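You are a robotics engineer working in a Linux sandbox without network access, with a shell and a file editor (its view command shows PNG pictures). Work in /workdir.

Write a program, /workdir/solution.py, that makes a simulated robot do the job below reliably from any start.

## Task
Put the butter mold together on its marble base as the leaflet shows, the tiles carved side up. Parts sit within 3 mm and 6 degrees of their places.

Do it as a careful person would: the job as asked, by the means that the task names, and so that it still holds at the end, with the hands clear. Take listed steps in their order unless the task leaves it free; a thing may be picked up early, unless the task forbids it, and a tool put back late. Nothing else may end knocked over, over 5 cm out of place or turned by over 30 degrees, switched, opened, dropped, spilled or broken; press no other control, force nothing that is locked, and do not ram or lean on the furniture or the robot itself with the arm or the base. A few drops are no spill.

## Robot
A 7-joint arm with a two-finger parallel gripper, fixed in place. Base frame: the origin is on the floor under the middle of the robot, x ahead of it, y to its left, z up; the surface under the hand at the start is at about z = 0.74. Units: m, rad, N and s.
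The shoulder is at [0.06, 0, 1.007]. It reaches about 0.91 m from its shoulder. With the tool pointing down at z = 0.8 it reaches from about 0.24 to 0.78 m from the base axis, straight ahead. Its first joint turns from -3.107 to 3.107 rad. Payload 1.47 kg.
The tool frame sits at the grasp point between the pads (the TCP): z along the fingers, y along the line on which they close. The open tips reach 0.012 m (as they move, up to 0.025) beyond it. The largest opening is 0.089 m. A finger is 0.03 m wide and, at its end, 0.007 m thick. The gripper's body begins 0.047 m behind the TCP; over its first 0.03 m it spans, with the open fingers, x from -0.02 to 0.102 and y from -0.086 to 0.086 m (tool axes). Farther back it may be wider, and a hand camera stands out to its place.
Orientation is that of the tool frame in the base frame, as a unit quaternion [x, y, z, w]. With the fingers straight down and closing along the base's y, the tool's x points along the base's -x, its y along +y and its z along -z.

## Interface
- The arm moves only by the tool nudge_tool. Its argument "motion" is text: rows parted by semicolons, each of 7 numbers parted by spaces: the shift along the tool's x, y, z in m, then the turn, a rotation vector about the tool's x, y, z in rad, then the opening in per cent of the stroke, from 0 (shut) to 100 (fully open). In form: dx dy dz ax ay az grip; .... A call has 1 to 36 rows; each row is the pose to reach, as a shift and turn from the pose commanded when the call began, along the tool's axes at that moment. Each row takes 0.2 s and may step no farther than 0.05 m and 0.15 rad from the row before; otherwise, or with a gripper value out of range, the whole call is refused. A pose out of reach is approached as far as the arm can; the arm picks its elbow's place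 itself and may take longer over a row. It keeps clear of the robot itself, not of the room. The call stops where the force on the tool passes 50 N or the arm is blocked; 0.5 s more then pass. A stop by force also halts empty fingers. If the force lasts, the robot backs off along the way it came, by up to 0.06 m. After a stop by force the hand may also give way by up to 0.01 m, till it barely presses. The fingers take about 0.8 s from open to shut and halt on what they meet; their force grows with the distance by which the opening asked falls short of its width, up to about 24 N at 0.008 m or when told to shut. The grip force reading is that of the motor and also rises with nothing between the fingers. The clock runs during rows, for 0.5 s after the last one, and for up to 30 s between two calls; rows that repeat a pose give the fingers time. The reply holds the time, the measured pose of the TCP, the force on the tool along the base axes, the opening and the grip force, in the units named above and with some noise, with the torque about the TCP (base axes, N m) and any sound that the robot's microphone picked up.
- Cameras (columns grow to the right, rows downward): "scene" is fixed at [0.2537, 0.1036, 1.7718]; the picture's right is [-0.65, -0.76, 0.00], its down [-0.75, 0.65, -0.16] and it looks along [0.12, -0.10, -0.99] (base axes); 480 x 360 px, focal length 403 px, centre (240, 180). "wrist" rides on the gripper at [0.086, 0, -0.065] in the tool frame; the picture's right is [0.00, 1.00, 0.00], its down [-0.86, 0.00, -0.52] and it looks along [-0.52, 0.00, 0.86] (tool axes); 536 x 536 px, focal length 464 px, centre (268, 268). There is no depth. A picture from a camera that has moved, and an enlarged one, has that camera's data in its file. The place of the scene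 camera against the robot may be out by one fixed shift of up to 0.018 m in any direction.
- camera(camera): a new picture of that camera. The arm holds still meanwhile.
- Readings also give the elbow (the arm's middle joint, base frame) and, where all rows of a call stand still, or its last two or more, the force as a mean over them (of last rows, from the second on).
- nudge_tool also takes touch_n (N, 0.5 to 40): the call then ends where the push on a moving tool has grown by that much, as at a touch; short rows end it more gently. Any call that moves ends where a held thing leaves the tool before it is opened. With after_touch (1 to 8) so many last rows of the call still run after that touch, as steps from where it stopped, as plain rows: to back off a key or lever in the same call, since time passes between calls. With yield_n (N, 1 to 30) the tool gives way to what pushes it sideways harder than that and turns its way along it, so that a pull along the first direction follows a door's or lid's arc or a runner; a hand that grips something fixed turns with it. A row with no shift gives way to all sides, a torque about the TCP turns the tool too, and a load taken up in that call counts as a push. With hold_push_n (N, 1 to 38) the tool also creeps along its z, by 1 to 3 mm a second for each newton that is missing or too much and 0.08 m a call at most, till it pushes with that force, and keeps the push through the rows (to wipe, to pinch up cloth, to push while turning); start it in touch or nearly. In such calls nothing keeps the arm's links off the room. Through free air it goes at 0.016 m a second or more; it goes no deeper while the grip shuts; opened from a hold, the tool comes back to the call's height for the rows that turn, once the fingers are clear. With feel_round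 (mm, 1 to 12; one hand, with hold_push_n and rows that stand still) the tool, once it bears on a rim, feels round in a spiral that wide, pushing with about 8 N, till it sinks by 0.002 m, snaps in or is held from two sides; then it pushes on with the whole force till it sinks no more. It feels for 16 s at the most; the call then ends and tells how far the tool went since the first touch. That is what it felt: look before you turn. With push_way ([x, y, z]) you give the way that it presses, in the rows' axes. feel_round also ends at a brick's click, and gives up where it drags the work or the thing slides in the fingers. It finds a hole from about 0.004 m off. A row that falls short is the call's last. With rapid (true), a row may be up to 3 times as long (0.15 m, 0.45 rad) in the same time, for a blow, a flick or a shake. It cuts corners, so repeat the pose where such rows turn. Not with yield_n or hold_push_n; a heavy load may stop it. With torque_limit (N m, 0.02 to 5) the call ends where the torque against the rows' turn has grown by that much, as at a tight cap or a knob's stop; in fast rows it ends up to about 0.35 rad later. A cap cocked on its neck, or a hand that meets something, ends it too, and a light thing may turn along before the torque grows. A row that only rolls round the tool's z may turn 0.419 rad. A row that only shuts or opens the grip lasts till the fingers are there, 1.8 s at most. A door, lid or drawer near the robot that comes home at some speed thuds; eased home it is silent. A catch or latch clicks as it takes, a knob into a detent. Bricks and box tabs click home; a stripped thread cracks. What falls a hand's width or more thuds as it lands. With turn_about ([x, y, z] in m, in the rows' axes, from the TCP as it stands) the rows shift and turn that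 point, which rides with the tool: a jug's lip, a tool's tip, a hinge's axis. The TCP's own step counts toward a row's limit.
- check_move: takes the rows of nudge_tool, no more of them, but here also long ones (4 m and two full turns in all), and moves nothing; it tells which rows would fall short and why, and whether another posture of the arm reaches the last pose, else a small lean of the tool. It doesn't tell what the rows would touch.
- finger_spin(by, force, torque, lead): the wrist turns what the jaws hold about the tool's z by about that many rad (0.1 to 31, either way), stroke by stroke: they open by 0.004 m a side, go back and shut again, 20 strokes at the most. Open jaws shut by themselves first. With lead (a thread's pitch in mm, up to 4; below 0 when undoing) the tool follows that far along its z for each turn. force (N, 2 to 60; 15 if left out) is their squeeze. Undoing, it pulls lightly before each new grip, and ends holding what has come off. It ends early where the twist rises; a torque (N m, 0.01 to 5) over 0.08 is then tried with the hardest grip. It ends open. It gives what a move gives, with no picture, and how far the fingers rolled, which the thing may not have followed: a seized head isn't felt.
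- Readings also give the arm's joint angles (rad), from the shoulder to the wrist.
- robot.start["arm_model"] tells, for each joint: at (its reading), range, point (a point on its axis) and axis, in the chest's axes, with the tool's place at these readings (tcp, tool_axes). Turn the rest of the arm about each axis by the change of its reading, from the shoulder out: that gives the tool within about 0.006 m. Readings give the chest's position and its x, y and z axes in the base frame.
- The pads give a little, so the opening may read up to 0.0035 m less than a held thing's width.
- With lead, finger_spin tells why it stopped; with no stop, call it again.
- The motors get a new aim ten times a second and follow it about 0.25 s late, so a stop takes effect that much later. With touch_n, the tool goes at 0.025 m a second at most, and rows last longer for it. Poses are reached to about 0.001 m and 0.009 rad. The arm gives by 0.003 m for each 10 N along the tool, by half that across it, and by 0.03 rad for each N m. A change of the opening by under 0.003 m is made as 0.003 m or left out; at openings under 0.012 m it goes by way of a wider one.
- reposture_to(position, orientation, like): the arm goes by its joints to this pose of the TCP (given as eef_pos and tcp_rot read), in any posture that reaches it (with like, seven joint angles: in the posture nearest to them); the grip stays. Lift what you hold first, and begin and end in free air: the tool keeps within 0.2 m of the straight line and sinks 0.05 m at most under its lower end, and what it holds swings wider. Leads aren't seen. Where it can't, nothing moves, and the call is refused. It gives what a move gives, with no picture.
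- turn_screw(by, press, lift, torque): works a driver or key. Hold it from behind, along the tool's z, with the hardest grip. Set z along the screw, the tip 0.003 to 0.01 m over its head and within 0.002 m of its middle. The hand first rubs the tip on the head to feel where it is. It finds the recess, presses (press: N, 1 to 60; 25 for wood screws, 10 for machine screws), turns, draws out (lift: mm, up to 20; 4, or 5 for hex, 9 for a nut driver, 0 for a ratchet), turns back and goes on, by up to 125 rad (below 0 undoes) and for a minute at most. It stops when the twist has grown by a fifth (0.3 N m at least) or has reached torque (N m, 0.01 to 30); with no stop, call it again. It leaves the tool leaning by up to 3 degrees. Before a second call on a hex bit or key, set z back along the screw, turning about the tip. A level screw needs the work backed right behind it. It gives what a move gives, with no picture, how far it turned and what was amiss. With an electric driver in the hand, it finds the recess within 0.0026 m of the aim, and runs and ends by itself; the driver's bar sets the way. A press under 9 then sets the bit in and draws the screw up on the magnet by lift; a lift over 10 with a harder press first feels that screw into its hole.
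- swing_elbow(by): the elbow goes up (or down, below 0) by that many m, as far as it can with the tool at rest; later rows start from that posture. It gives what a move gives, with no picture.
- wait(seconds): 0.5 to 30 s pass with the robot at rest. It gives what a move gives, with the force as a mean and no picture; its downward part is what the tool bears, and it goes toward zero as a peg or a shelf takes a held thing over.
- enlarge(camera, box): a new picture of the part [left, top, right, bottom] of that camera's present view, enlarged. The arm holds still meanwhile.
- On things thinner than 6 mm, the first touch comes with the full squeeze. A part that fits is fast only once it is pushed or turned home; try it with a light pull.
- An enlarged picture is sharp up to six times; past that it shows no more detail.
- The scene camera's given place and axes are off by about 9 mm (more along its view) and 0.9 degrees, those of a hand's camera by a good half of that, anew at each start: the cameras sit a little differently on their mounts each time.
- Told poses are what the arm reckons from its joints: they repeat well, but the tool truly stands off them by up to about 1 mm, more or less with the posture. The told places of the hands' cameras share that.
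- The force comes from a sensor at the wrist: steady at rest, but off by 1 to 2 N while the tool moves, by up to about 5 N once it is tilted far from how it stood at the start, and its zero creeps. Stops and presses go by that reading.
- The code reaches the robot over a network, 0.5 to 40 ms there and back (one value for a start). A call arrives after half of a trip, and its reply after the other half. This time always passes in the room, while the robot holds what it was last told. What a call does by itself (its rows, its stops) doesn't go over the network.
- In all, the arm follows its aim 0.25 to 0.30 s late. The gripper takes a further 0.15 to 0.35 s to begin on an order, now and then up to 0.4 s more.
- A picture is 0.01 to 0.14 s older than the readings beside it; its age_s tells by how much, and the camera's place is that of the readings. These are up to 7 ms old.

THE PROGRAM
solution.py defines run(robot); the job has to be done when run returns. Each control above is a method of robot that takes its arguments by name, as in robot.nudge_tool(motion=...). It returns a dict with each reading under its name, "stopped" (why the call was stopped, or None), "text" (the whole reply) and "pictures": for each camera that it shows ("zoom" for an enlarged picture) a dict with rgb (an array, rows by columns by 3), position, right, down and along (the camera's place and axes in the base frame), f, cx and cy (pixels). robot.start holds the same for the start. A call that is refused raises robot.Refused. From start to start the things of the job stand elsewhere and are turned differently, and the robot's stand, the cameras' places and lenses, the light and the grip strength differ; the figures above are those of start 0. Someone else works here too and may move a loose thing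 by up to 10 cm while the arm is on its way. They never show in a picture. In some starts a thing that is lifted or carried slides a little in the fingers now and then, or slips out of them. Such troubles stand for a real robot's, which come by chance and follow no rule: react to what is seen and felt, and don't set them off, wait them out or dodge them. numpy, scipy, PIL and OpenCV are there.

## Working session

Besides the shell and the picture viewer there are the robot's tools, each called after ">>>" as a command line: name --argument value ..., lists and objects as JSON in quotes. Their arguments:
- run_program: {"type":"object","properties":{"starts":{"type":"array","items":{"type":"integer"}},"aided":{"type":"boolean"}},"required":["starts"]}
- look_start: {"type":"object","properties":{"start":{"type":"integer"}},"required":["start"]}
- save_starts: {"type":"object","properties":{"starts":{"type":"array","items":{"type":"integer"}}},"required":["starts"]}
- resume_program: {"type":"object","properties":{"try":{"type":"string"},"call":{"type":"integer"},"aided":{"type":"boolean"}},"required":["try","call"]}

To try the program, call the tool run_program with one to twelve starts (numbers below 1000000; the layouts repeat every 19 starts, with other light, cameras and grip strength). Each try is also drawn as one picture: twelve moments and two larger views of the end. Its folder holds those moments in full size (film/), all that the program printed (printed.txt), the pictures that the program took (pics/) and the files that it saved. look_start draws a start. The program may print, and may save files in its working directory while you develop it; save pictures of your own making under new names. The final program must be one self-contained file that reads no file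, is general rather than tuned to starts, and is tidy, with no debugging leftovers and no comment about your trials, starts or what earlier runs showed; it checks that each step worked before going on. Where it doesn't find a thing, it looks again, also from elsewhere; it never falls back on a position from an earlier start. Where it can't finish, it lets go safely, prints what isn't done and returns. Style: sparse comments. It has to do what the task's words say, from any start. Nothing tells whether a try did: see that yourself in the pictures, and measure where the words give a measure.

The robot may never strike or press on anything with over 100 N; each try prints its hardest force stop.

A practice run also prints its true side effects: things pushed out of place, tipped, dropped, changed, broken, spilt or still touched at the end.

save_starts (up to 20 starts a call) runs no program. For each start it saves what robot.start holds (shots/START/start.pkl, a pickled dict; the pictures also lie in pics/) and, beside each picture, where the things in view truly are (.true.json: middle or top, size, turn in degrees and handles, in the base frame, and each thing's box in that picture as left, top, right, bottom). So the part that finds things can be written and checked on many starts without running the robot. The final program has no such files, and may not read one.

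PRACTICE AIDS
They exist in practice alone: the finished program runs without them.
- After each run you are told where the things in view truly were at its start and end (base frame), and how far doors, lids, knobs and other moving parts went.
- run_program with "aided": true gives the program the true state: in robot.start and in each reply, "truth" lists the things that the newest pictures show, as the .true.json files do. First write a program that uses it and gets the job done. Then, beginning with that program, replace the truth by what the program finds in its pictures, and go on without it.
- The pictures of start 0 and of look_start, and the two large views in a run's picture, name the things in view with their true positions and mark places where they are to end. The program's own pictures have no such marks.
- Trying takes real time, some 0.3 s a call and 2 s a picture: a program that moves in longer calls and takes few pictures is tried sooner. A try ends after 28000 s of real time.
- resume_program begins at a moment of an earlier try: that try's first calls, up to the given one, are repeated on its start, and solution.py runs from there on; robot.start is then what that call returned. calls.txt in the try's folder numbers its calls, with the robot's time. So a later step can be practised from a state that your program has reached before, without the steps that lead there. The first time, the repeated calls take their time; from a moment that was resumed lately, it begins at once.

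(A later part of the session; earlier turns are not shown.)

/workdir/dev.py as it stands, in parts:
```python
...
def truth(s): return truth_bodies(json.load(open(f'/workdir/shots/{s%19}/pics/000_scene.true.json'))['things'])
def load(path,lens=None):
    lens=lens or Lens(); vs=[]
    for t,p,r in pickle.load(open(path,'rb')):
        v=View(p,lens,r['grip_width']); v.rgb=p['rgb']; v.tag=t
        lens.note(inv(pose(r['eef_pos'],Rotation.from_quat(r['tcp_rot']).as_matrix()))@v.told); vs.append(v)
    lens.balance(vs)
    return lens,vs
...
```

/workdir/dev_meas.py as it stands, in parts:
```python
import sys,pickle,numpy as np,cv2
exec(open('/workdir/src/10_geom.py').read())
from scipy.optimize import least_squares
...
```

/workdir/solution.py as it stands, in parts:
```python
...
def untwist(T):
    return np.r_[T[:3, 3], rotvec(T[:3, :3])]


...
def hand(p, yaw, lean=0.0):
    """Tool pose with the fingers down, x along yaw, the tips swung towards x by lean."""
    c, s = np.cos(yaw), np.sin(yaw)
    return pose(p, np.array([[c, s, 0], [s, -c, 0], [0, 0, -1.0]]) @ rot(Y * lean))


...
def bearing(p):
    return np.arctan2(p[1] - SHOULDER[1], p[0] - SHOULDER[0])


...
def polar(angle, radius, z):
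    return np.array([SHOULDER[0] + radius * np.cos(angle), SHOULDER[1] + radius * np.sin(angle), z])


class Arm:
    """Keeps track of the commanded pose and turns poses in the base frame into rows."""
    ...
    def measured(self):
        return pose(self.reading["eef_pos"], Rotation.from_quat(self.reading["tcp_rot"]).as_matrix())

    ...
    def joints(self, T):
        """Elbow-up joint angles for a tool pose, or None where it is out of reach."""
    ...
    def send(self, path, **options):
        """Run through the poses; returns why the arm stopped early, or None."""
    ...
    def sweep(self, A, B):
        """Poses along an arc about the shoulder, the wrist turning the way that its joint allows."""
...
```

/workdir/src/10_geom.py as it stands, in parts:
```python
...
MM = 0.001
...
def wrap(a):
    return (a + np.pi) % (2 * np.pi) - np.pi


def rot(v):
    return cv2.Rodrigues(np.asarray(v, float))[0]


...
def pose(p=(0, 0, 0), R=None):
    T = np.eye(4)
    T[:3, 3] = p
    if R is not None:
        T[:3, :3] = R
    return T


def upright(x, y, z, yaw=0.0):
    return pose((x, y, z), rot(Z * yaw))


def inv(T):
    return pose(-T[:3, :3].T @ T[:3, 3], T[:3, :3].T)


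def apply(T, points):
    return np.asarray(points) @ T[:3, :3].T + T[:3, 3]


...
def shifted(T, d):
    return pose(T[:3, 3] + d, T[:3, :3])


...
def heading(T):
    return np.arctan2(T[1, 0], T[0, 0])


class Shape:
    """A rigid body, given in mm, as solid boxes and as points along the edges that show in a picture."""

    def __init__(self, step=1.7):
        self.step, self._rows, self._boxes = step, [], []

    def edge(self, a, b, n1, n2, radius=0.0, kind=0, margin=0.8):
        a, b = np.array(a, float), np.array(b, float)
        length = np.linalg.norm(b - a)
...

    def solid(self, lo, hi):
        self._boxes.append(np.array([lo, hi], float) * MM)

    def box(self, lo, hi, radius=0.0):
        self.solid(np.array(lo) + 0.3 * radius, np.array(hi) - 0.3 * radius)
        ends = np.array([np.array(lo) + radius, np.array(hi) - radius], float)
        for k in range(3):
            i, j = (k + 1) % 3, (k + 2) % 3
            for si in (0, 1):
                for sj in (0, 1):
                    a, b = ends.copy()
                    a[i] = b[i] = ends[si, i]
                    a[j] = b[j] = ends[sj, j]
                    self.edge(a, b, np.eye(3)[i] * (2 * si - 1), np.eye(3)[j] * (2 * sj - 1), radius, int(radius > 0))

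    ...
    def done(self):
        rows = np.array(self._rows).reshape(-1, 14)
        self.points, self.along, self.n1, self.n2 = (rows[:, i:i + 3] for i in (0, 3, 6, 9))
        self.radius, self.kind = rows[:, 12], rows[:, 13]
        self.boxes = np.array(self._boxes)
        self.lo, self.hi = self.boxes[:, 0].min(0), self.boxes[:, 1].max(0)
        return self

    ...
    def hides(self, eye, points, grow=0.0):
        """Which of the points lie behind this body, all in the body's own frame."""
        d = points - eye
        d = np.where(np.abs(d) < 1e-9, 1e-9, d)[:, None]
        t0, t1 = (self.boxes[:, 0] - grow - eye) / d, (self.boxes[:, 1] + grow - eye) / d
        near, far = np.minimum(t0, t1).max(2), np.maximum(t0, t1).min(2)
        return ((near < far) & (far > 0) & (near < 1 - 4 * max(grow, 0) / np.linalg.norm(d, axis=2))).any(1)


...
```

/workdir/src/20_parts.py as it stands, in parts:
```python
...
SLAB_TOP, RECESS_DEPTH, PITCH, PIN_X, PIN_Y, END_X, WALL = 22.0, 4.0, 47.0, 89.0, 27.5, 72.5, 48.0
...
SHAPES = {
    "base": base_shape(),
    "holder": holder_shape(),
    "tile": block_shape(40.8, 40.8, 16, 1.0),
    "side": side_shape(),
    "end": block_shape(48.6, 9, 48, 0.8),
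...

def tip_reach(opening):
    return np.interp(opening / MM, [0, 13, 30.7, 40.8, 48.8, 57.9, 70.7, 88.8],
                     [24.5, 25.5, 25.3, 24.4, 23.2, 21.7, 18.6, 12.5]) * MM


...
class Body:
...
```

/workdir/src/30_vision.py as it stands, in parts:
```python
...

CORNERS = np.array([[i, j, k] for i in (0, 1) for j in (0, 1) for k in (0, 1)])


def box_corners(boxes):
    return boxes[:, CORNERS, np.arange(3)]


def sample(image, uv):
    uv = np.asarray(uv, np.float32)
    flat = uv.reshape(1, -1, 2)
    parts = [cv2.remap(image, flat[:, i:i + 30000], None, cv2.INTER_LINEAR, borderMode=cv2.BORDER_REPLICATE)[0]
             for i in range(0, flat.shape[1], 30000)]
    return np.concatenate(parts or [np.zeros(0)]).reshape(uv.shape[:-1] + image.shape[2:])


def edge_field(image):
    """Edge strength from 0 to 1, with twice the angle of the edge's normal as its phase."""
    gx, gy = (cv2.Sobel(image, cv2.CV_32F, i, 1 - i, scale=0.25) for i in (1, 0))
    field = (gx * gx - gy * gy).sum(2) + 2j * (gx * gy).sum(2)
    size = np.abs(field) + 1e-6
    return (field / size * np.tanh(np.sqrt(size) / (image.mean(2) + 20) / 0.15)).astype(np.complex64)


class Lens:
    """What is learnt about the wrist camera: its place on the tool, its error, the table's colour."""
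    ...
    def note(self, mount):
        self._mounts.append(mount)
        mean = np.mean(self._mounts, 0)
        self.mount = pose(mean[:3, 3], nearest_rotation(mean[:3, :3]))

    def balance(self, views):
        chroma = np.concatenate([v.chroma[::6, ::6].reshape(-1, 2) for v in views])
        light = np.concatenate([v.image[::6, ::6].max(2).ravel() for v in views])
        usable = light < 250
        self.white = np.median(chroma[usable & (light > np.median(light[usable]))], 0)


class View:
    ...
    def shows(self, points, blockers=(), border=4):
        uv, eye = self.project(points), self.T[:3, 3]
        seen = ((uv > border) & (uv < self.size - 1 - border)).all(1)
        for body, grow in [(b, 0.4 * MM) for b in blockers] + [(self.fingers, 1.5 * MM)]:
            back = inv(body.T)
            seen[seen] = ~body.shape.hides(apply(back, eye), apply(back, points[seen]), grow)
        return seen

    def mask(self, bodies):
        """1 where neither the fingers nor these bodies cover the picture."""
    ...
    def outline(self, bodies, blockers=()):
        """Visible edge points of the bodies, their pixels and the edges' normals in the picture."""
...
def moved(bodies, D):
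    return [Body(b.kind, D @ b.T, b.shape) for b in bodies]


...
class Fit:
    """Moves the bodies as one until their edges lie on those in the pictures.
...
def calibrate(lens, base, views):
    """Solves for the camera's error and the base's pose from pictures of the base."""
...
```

View /workdir/v/a.png

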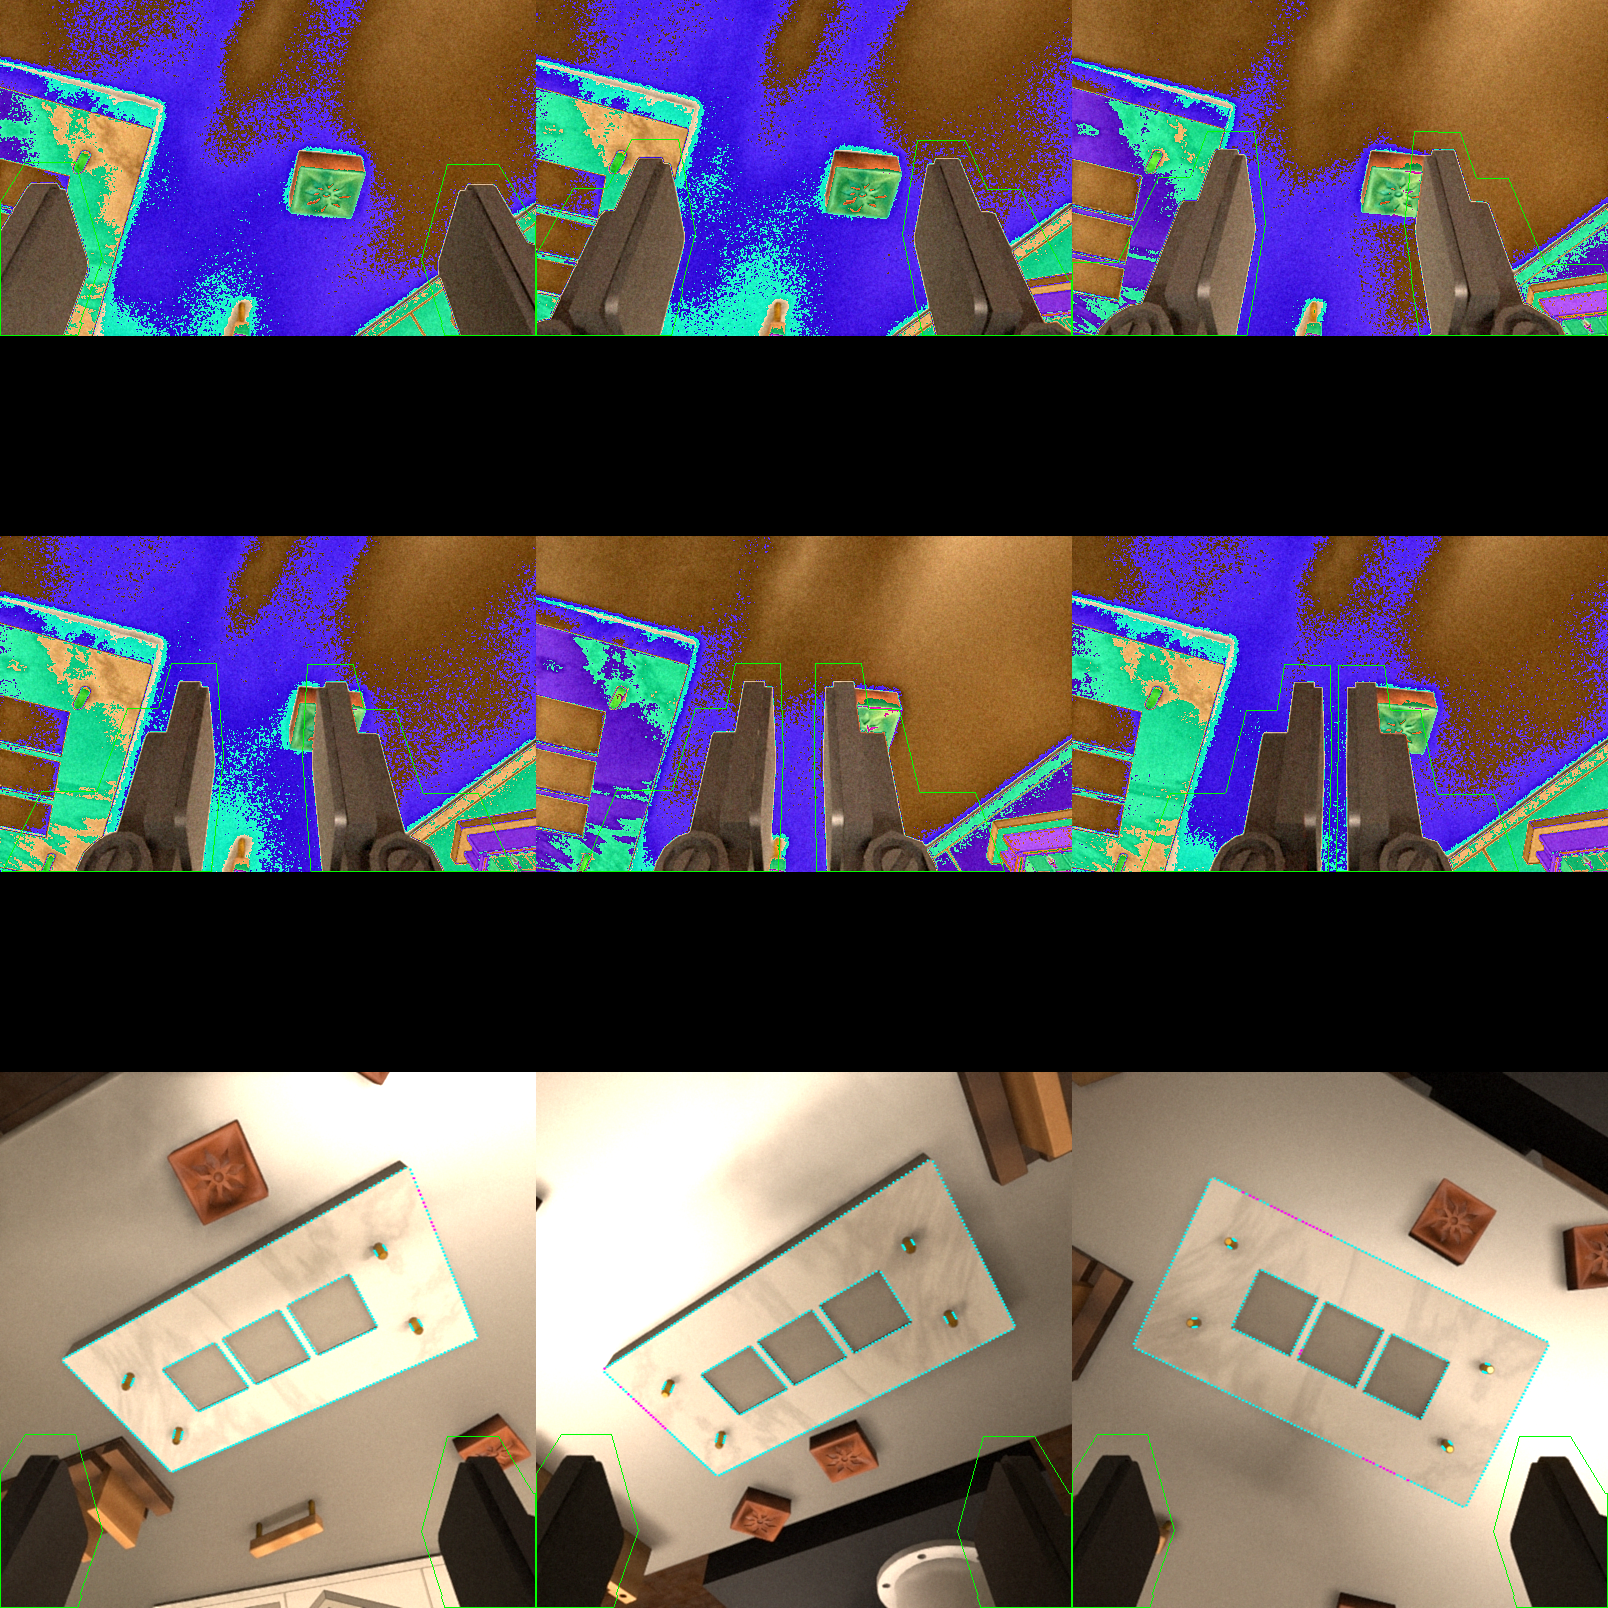

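```bash
cd /workdir; sed -i 's/getattr(v,.rgb.,v.image)\*gain/getattr(v,"rgb",v.image)*float(gain)/' dev.py
python3 - <<'E'
s=open('src/20_parts.py').read()
s=s.replace('''

def tip_reach(''','''

# Ways in which a part can lie: the body axis that points up, and the size and middle of what is then on top.
UP = {"+z": np.eye(3), "-z": rot(X * np.pi), "+y": rot(X * np.pi / 2), "-y": rot(-X * np.pi / 2),
      "+x": rot(-Y * np.pi / 2), "-x": rot(Y * np.pi / 2)}
LIES = {"tile": ("+z", "+y"), "side": ("+z", "+y", "-y"), "end": ("+z", "+y", "+x"), "divider": ("+z", "+y", "+x"),
        "clamp": ("+z", "+y", "-z"), "presser": ("+z", "+y", "-z")}


def lying(kind, up):
    """The pose of a part that lies on the level z = 0 with its top face over the origin; that face's size and height."""
    boxes = SHAPES[kind].boxes
    corners = box_corners(boxes) @ UP[up].T
    bulky = corners[np.prod(boxes[:, 1] - boxes[:, 0], axis=1) > 1e-6]
    top = bulky[bulky[..., 2].max(1) > bulky[..., 2].max() - MM].reshape(-1, 3)
    floor, lo, hi = corners[..., 2].min(), top.min(0), top.max(0)
    return pose((-(lo[0] + hi[0]) / 2, -(lo[1] + hi[1]) / 2, -floor), UP[up]), (hi - lo)[:2], hi[2] - floor


def tip_reach(''')
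open('src/20_parts.py','w').write(s)
s=open('src/30_vision.py').read()
blk='''CORNERS = np.array([[i, j, k] for i in (0, 1) for j in (0, 1) for k in (0, 1)])


def box_corners(boxes):
    return boxes[:, CORNERS, np.arange(3)]


'''
s=s.replace(blk,'')
open('src/30_vision.py','w').write(s)
s=open('src/10_geom.py').read()
s=s.replace('class Shape:','''def box_corners(boxes):
    return boxes[:, np.array([[i, j, k] for i in (0, 1) for j in (0, 1) for k in (0, 1)]), np.arange(3)]


class Shape:''')
s=s.replace("self.solid(np.array(lo) + 0.3 * radius, np.array(hi) - 0.3 * radius)","self.solid(lo, hi, 0.3 * radius)")
s=s.replace('''    def solid(self, lo, hi):
        self._boxes.append(np.array([lo, hi], float) * MM)
''','''    def solid(self, lo, hi, rounding=0.0):
        self._boxes.append(np.array([lo, hi], float) * MM)
        self._cores.append(np.array([np.add(lo, rounding), np.subtract(hi, rounding)]) * MM)
''')
s=s.replace("self.step, self._rows, self._boxes = step, [], []","self.step, self._rows, self._boxes, self._cores = step, [], [], []")
s=s.replace("self.boxes = np.array(self._boxes)\n","self.boxes, self.cores = np.array(self._boxes), np.array(self._cores)\n")
s=s.replace("t0, t1 = (self.boxes[:, 0] - grow - eye) / d, (self.boxes[:, 1] + grow - eye) / d","boxes = self.boxes if grow > 0 else self.cores\n        t0, t1 = (boxes[:, 0] - grow - eye) / d, (boxes[:, 1] + grow - eye) / d")
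open('src/10_geom.py','w').write(s)
E
cat > src/35_find.py <<'E'


# ---------------------------------------------------------------- finding things

CELL = 2 * MM


class Chart:
    """What the pictures show on one level, as seen from straight above."""

    def __init__(self, views, z, middle, half, hiding=()):
        self.z, self.corner, n = z, np.asarray(middle)[:2] - half, int(2 * half / CELL)
        self.edges, self.count = np.zeros((n, n), np.complex64), np.zeros((n, n), np.float32)
        self.wood, self.light = np.ones((n, n), np.float32), np.zeros((n, n), np.float32)
        for view in views:
            K = np.array([[view.f, 0, view.middle[0]], [0, view.f, view.middle[1]], [0, 0, 1]])
            H = K @ inv(view.T)[:3] @ [[CELL, 0, self.corner[0]], [0, CELL, self.corner[1]], [0, 0, z], [0, 0, 1]]
            blur = max(0.35 * CELL * view.f / max(view.T[2, 3] - z, 0.08) - 0.4, 0.1)
            layers = (cv2.GaussianBlur(view.image, (0, 0), blur), view.wood, view.mask(hiding))
            image, wood, seen = (cv2.warpPerspective(m, H, (n, n), flags=cv2.INTER_LINEAR | cv2.WARP_INVERSE_MAP)
                                 for m in layers)
            ahead = H[2, 0] * np.arange(n) + H[2, 1] * np.arange(n)[:, None] + H[2, 2] > 0.03
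            seen = (cv2.erode(seen, np.ones((5, 5), np.uint8)) > 0) & ahead
            self.edges += edge_field(image) * seen
            self.light += image.mean(2) * seen
            self.wood = np.where(seen, np.minimum(self.wood, wood), self.wood)
            self.count += seen
        self.edges /= np.maximum(self.count, 1)
        self.light /= np.maximum(self.count, 1)
        self.wood *= self.count > 0

    def rectangles(self, size, where, wanted, wooden=True):
        """The best places (x, y, yaw) for a rectangle whose middle lies in the mask."""
        cells = np.argwhere(where)[:, ::-1]
        if not len(cells):
            return []
        hx, hy = np.array(size) / CELL / 2
        u, v = (np.linspace(-0.85, 0.85, int(np.clip(h / 1.5, 2, 10))) * h for h in (hx, hy))
        rings = [np.array([(a, b) for a in p for b in q]) for p, q in (
            (u, (-hy, hy)), ((-hx, hx), v), (u, (-0.4 * hy, 0.4 * hy)), (u, (-hy - 2.5, hy + 2.5)), ((-hx - 2.5, hx + 2.5), v))]
        share = min(hx, hy) / (hx + hy) * 0.6 + 0.2
        n, best, yaws = len(self.wood), np.full(len(cells), -9.0), np.zeros(len(cells))
        edges, wood = self.edges.ravel(), self.wood.ravel()
        for yaw in np.linspace(0, np.pi, int(np.clip(3 * max(hx, hy), 36, 120)), endpoint=False):
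            spots = [np.clip((cells @ (1, n))[:, None] + np.round(r @ rot(Z * yaw)[:2, :2].T).astype(int) @ (1, n), 0, n * n - 1)
                     for r in rings]
            along, across = ((edges[s].mean(1) * np.exp(-2j * yaw)).real for s in spots[:2])
            score = share * across - (1 - share) * along if hx >= hy else (1 - share) * across - share * along
            if wooden:
                inside, beside, beyond = (wood[s].mean(1) for s in spots[2:])
                score += inside - 0.25 * (beside + beyond)
            yaws, best = np.where(score > best, yaw, yaws), np.maximum(score, best)
        found = []
        while len(found) < wanted and best.max() > (0.75 if wooden else 0.12):
            i = best.argmax()
            found.append((*(self.corner + cells[i] * CELL), yaws[i]))
            best[np.linalg.norm(cells - cells[i], axis=1) < max(0.6 * max(hx, hy), 6)] = -9
        return found


def seen_in(body, views, blockers=(), most=5):
    """The pictures that show most of a body."""
    corners = apply(body.T, box_corners(np.array([[body.shape.lo, body.shape.hi]]))[0])
    worth = np.array([v.shows(corners).mean() ** 2 / np.linalg.norm(v.T[:3, 3] - body.centre) ** 0.5
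                      * (v.shows(corners).mean() > 0.3) for v in views])
    return [views[i] for i in np.argsort(-worth)[:most] if worth[i] > 0]


def woodiness(body, views, blockers=()):
    """How much of the body's picture is wood, and how much of its near surroundings."""
    inner, outer = [np.zeros(0)], [np.zeros(0)]
    for view in views:
        points, uv, normal = view.outline([body], blockers)
        eye = apply(inv(body.T), view.T[:3, 3])
        step = (np.linalg.norm(points - view.T[:3, 3], axis=1, keepdims=True) / view.f
                * (normal @ view.T[:3, :2].T))
        for sign in (-1, 1):
            covered = body.shape.hides(eye, eye + 2 * (apply(inv(body.T), points + 3 * sign * step) - eye))
            wood = sample(view.wood, uv + 3 * sign * normal)
            inner.append(wood[covered])
            outer.append(wood[~covered])
    return [w.mean() if len(w) else 0.5 for w in map(np.concatenate, (inner, outer))]


def settle(body, views, blockers=(), slack=0.004, loose=False):
    """Fits a body that rests on something to the pictures; returns the fitted body and how well it fits."""
    arm = max(body.shape.hi[0], 0.03)
    tilt, height = (0.1, 0.006) if loose else (0.006, 0.001)
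    fit = Fit([body], views, pose(body.centre), [0.01, 0.01, height, tilt, tilt, 0.15], blockers,
              [slack, slack, 0, 0, 0, min(slack / arm, 0.25)] if slack else None)
    body = moved([body], fit.D)[0]
    inner, outer = woodiness(body, views, blockers)
    return body, (fit.support - 1.5 * max(0.85 - inner, 0) - 0.2 * outer) * min(fit.count / 60, 1)


def find_base(views, table):
    best, top = (0.0, None), table + SLAB_TOP * MM
    for view in views:
        axis = view.T[:3, 2]
        chart = Chart([view], top, view.T[:3, 3] + axis * (top - view.T[2, 3]) / axis[2], 0.36)
        around = cv2.morphologyEx(cv2.medianBlur(chart.light, 5), cv2.MORPH_CLOSE, np.ones((35, 35), np.uint8))
        sunken = (chart.light < 0.92 * around) & (chart.light > 0.3 * around) & (chart.wood < 0.5)
        where = cv2.erode(sunken.astype(np.uint8), np.ones((11, 11), np.uint8))
        for x, y, yaw in chart.rectangles((0.136, 0.042), where, 3, wooden=False):
            base = Body("base", upright(x, y, table, yaw))
            fit = Fit([base], [view], shifted(base.T, Z * SLAB_TOP * MM), [0.02, 0.02, 0.01, 0.015, 0.015, 0.1],
                      reach=[0.008, 0.008, 0, 0, 0, 0.06])
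            T = fit.D @ base.T
            if fit.support * min(fit.count / 450, 1) > best[0]:
                best = fit.support * min(fit.count / 450, 1), Body("base", upright(T[0, 3], T[1, 3], table, heading(T)))
    return best[1] if best[0] > 0.55 else None


def find(kind, number, views, level, middle, half, known, up="+z"):
    """Up to a number of parts of a kind that lie on a level, best first, each with how well it fits."""
    rest, size, height = lying(kind, up)
    chart = Chart(views, level + height - 0.5 * MM, middle, half, [b for b in known if b.kind != "holder" and b.kind != "base"])
    core = max(int(0.5 * size.min() / CELL), 1)
    where = cv2.erode(((chart.wood > 0.5) & (np.abs(chart.edges) < 2)).astype(np.uint8), np.ones((core, core), np.uint8))
    near = cv2.dilate((np.abs(chart.edges) > 0.35).astype(np.uint8), np.ones((int(size.min() / CELL) + 5,) * 2, np.uint8))
    found = []
    for x, y, yaw in chart.rectangles(size, where & near & (chart.count >= min(2, len(views))), number + 3):
        options = [Body(kind, upright(x, y, level, yaw + turn) @ rest) for turn in (0, np.pi)[:1 + (kind == "side" or up != "+z")]]
        chosen = seen_in(options[0], views)
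        if chosen:
            found.append(max((settle(b, chosen, known, loose=level > 0.742) for b in options), key=lambda r: r[1]))
    return sorted(found, key=lambda r: -r[1])
E
cat > dev_find.py <<'E'
exec(open('/workdir/dev.py').read())
def err(b,B):
    c=[t for t in B if t.kind==b.kind]
    if not c: return 'no truth'
    t=min(c,key=lambda t:np.linalg.norm(t.centre-b.centre)); d=np.linalg.norm(t.centre-b.centre)*1000
    sym={'tile':4,'side':1}.get(b.kind,2)
    return '%.1fmm %.1fdeg'%(d,np.degrees(wrap((heading(b.T)-heading(t.T))*sym)/sym)) if d<30 else 'FALSE'
for p in sys.argv[1:]:
    s=int(p.split('start')[1]); lens,vs=load(p+'/log.pkl'); B=truth(s)
    t=time.time(); base=find_base(vs,0.74); print(s,'base',err(base,B),'%.1fs'%(time.time()-t),end=' ')
    print(calibrate(lens,base,vs),err(base,B))
    known=[base]
    for kind,n in(('side',2),('presser',1),('end',2),('divider',2),('tile',3),('clamp',2)):
        t=time.time(); r=find(kind,n,vs,0.74+0.005*(kind in('end','divider')),base.centre,0.6,known)
        print('  ',kind,'%.1fs'%(time.time()-t),' | '.join('%.2f %s'%(q,err(b,B)) for b,q in r))
        known+=[b for b,q in r[:n] if q>.5]
E
python3 dev_find.py runs/010_start0 runs/010_start4 runs/010_start10
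```

```text
0 base 6.5mm 0.2deg 1.4s True 0.6mm 0.5deg
   side 1.5s 0.86 1.4mm 0.6deg | 0.83 1.5mm 0.2deg | 0.16 FALSE | 0.06 FALSE | -0.22 FALSE
   presser 0.7s 0.92 1.1mm 0.2deg | 0.25 FALSE | -0.58 FALSE | -0.65 FALSE
   end 0.8s 0.76 1.2mm 0.6deg | 0.73 1.1mm 1.0deg | 0.67 FALSE | 0.35 FALSE | 0.26 FALSE
   divider 0.7s 0.68 0.9mm 0.5deg | 0.64 1.6mm 0.4deg | 0.63 FALSE | 0.34 FALSE | -0.43 FALSE
   tile 0.6s 0.99 1.3mm -0.0deg | 0.97 1.3mm 0.0deg | 0.92 1.5mm 0.2deg | 0.29 FALSE | -0.45 FALSE | -0.52 FALSE
   clamp 0.6s 0.98 1.0mm 0.1deg | 0.93 0.6mm 0.0deg | 0.47 FALSE | 0.31 FALSE | 0.13 FALSE
4 base 3.7mm -0.3deg 1.3s False 3.7mm -0.3deg
   side 1.5s 0.70 3.1mm -0.2deg | 0.64 3.3mm -0.0deg | 0.16 FALSE | -0.02 FALSE | -0.04 FALSE
   presser 0.8s 0.72 4.2mm 0.5deg | 0.22 FALSE | -0.69 FALSE | -0.77 FALSE
   end 0.6s 0.75 4.3mm -0.3deg | 0.68 4.0mm -0.1deg | 0.41 FALSE | 0.32 FALSE | -0.06 FALSE
   divider 0.6s 0.66 4.4mm -0.1deg | 0.56 4.8mm -0.3deg | 0.54 FALSE | 0.26 FALSE | -0.20 FALSE
   tile 0.7s 0.68 3.4mm 1.1deg | 0.64 2.5mm -0.4deg | 0.47 3.4mm 0.1deg | 0.05 FALSE | -0.32 8.1mm -24.0deg
   clamp 0.7s 0.73 3.6mm -1.4deg | 0.63 2.8mm -0.4deg | 0.48 FALSE | 0.21 FALSE | 0.08 FALSE
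10 base 10.3mm 0.0deg 1.3s True 8.0mm -0.1deg
   side 1.6s 0.77 6.5mm 0.2deg | 0.43 4.9mm -0.8deg | -0.17 FALSE | -0.32 FALSE | -0.36 FALSE
   presser 0.8s 0.36 3.7mm 0.2deg | -0.51 FALSE | -0.70 FALSE | -0.87 FALSE
   end 0.8s 0.57 FALSE | 0.40 6.1mm 1.0deg | 0.36 FALSE | 0.33 FALSE | 0.27 FALSE
   divider 0.7s 0.48 FALSE | 0.43 FALSE | 0.37 FALSE | 0.24 FALSE | 0.20 FALSE
   tile 0.6s 0.77 1.6mm -0.0deg | 0.45 1.9mm 1.1deg | 0.35 4.1mm -0.2deg | 0.26 FALSE | 0.13 FALSE | -0.09 FALSE
   clamp 0.8s 0.50 FALSE | 0.48 FALSE | 0.46 FALSE | 0.44 FALSE | 0.17 1.8mm -0.4deg
```

```bash
cd /workdir; cat > src/50_job.py <<'E'


# ---------------------------------------------------------------- the job

TABLE = 0.74


class Job:
    def __init__(self, robot):
        self.robot, self.arm, self.lens = robot, Arm(robot), Lens()
        self.table, self.base = TABLE, None

    def look(self):
        view = View(self.robot.camera(camera="wrist")["pictures"]["wrist"], self.lens, self.arm.width)
        self.lens.note(inv(self.arm.measured()) @ view.told)
        return view

    def facing(self, target, yaw, lean, distance):
        """The tool pose from which the camera looks at a point."""
        camera = hand((0, 0, 0), yaw, lean) @ self.lens.mount
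        return hand(target - distance * camera[:3, 2] - camera[:3, 3], yaw, lean)

    def tour(self, poses):
        views = []
        for T in poses:
            if self.arm.joints(T) is not None:
                self.arm.send(self.arm.sweep(self.arm.aim, T) + [T])
                views.append(self.look())
        return views

    def survey(self):
        scene = self.robot.start["pictures"]["scene"]
        eye, axis = np.array(scene["position"]), np.array(scene["along"])
        middle = bearing(eye + axis * (self.table - eye[2]) / axis[2])
        way = 1 if bearing(self.arm.aim[:3, 3]) < middle else -1
        angles = middle + way * np.radians([-46, -23, 0, 23, 46])
        views = self.tour(hand(polar(a, 0.34, self.table + 0.36), a, 0.85) for a in angles)
        self.lens.balance(views)
        self.base = find_base(views, self.table)
        top = self.base.T[:3, 3] + Z * SLAB_TOP * MM
        poses = []
        for turn, lean, distance, ahead in ((2.1, 0.2, 0.3, 0), (1.4, 0.85, 0.46, 0.12), (0.6, 0.2, 0.3, 0), (0, 0.75, 0.46, 0.08),
                                            (-0.6, 0.2, 0.3, 0), (-1.4, 0.85, 0.46, 0.12), (-2.1, 0.2, 0.3, 0)):
            yaw = bearing(top) + way * turn
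            poses.append(self.facing(top + ahead * rot(Z * yaw)[:, 0], yaw, lean, distance))
        views += self.tour(poses)
        print(calibrate(self.lens, self.base, views), untwist(self.lens.error) * 1000, self.base.T[:3, 3], len(views))
        return views


def run(robot):
    Job(robot).survey()
E
cat > hooks.py <<'E'


import pickle as _pk, time as _time
np.set_printoptions(precision=2, suppress=True, linewidth=200)
_LOG = []
def _look(self):
    p = self.robot.camera(camera="wrist")["pictures"]["wrist"]
    view = View(p, self.lens, self.arm.width)
    self.lens.note(inv(self.arm.measured()) @ view.told)
    _LOG.append(("", p, {k: v for k, v in self.arm.reading.items() if k not in ("pictures", "text")}))
    view.n = len(_LOG) - 1
    return view
Job.look = _look
_run = run
def run(robot):
    try:
        _run(robot)
    finally:
        _pk.dump(_LOG, open("log.pkl", "wb"))
E
cat > mk.sh <<'E'
cd /workdir; cat src/[1-9]*.py > solution.py; [ "$1" = final ] || cat hooks.py >> solution.py; python3 -c "import ast;ast.parse(open('solution.py').read())"
E
sh mk.sh; python3 - <<'E'
exec(open('/workdir/dev.py').read())
class R: start=pickle.load(open('/workdir/shots/0/start.pkl','rb'))
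a=Arm(R)
for r in (.3,.34,.38): print(a.joints(hand(polar(0,r,1.1),0,.85)))
E
df -h /workdir | tail -1
```

```text
[-0.   -1.36  0.    2.91  0.    0.75 -0.  ]
[-0.   -1.15  0.    2.85  0.    0.58 -0.  ]
[-0.   -0.94  0.    2.78  0.    0.45 -0.  ]
/dev/vda        252G  1.7G   80G   3% /
```

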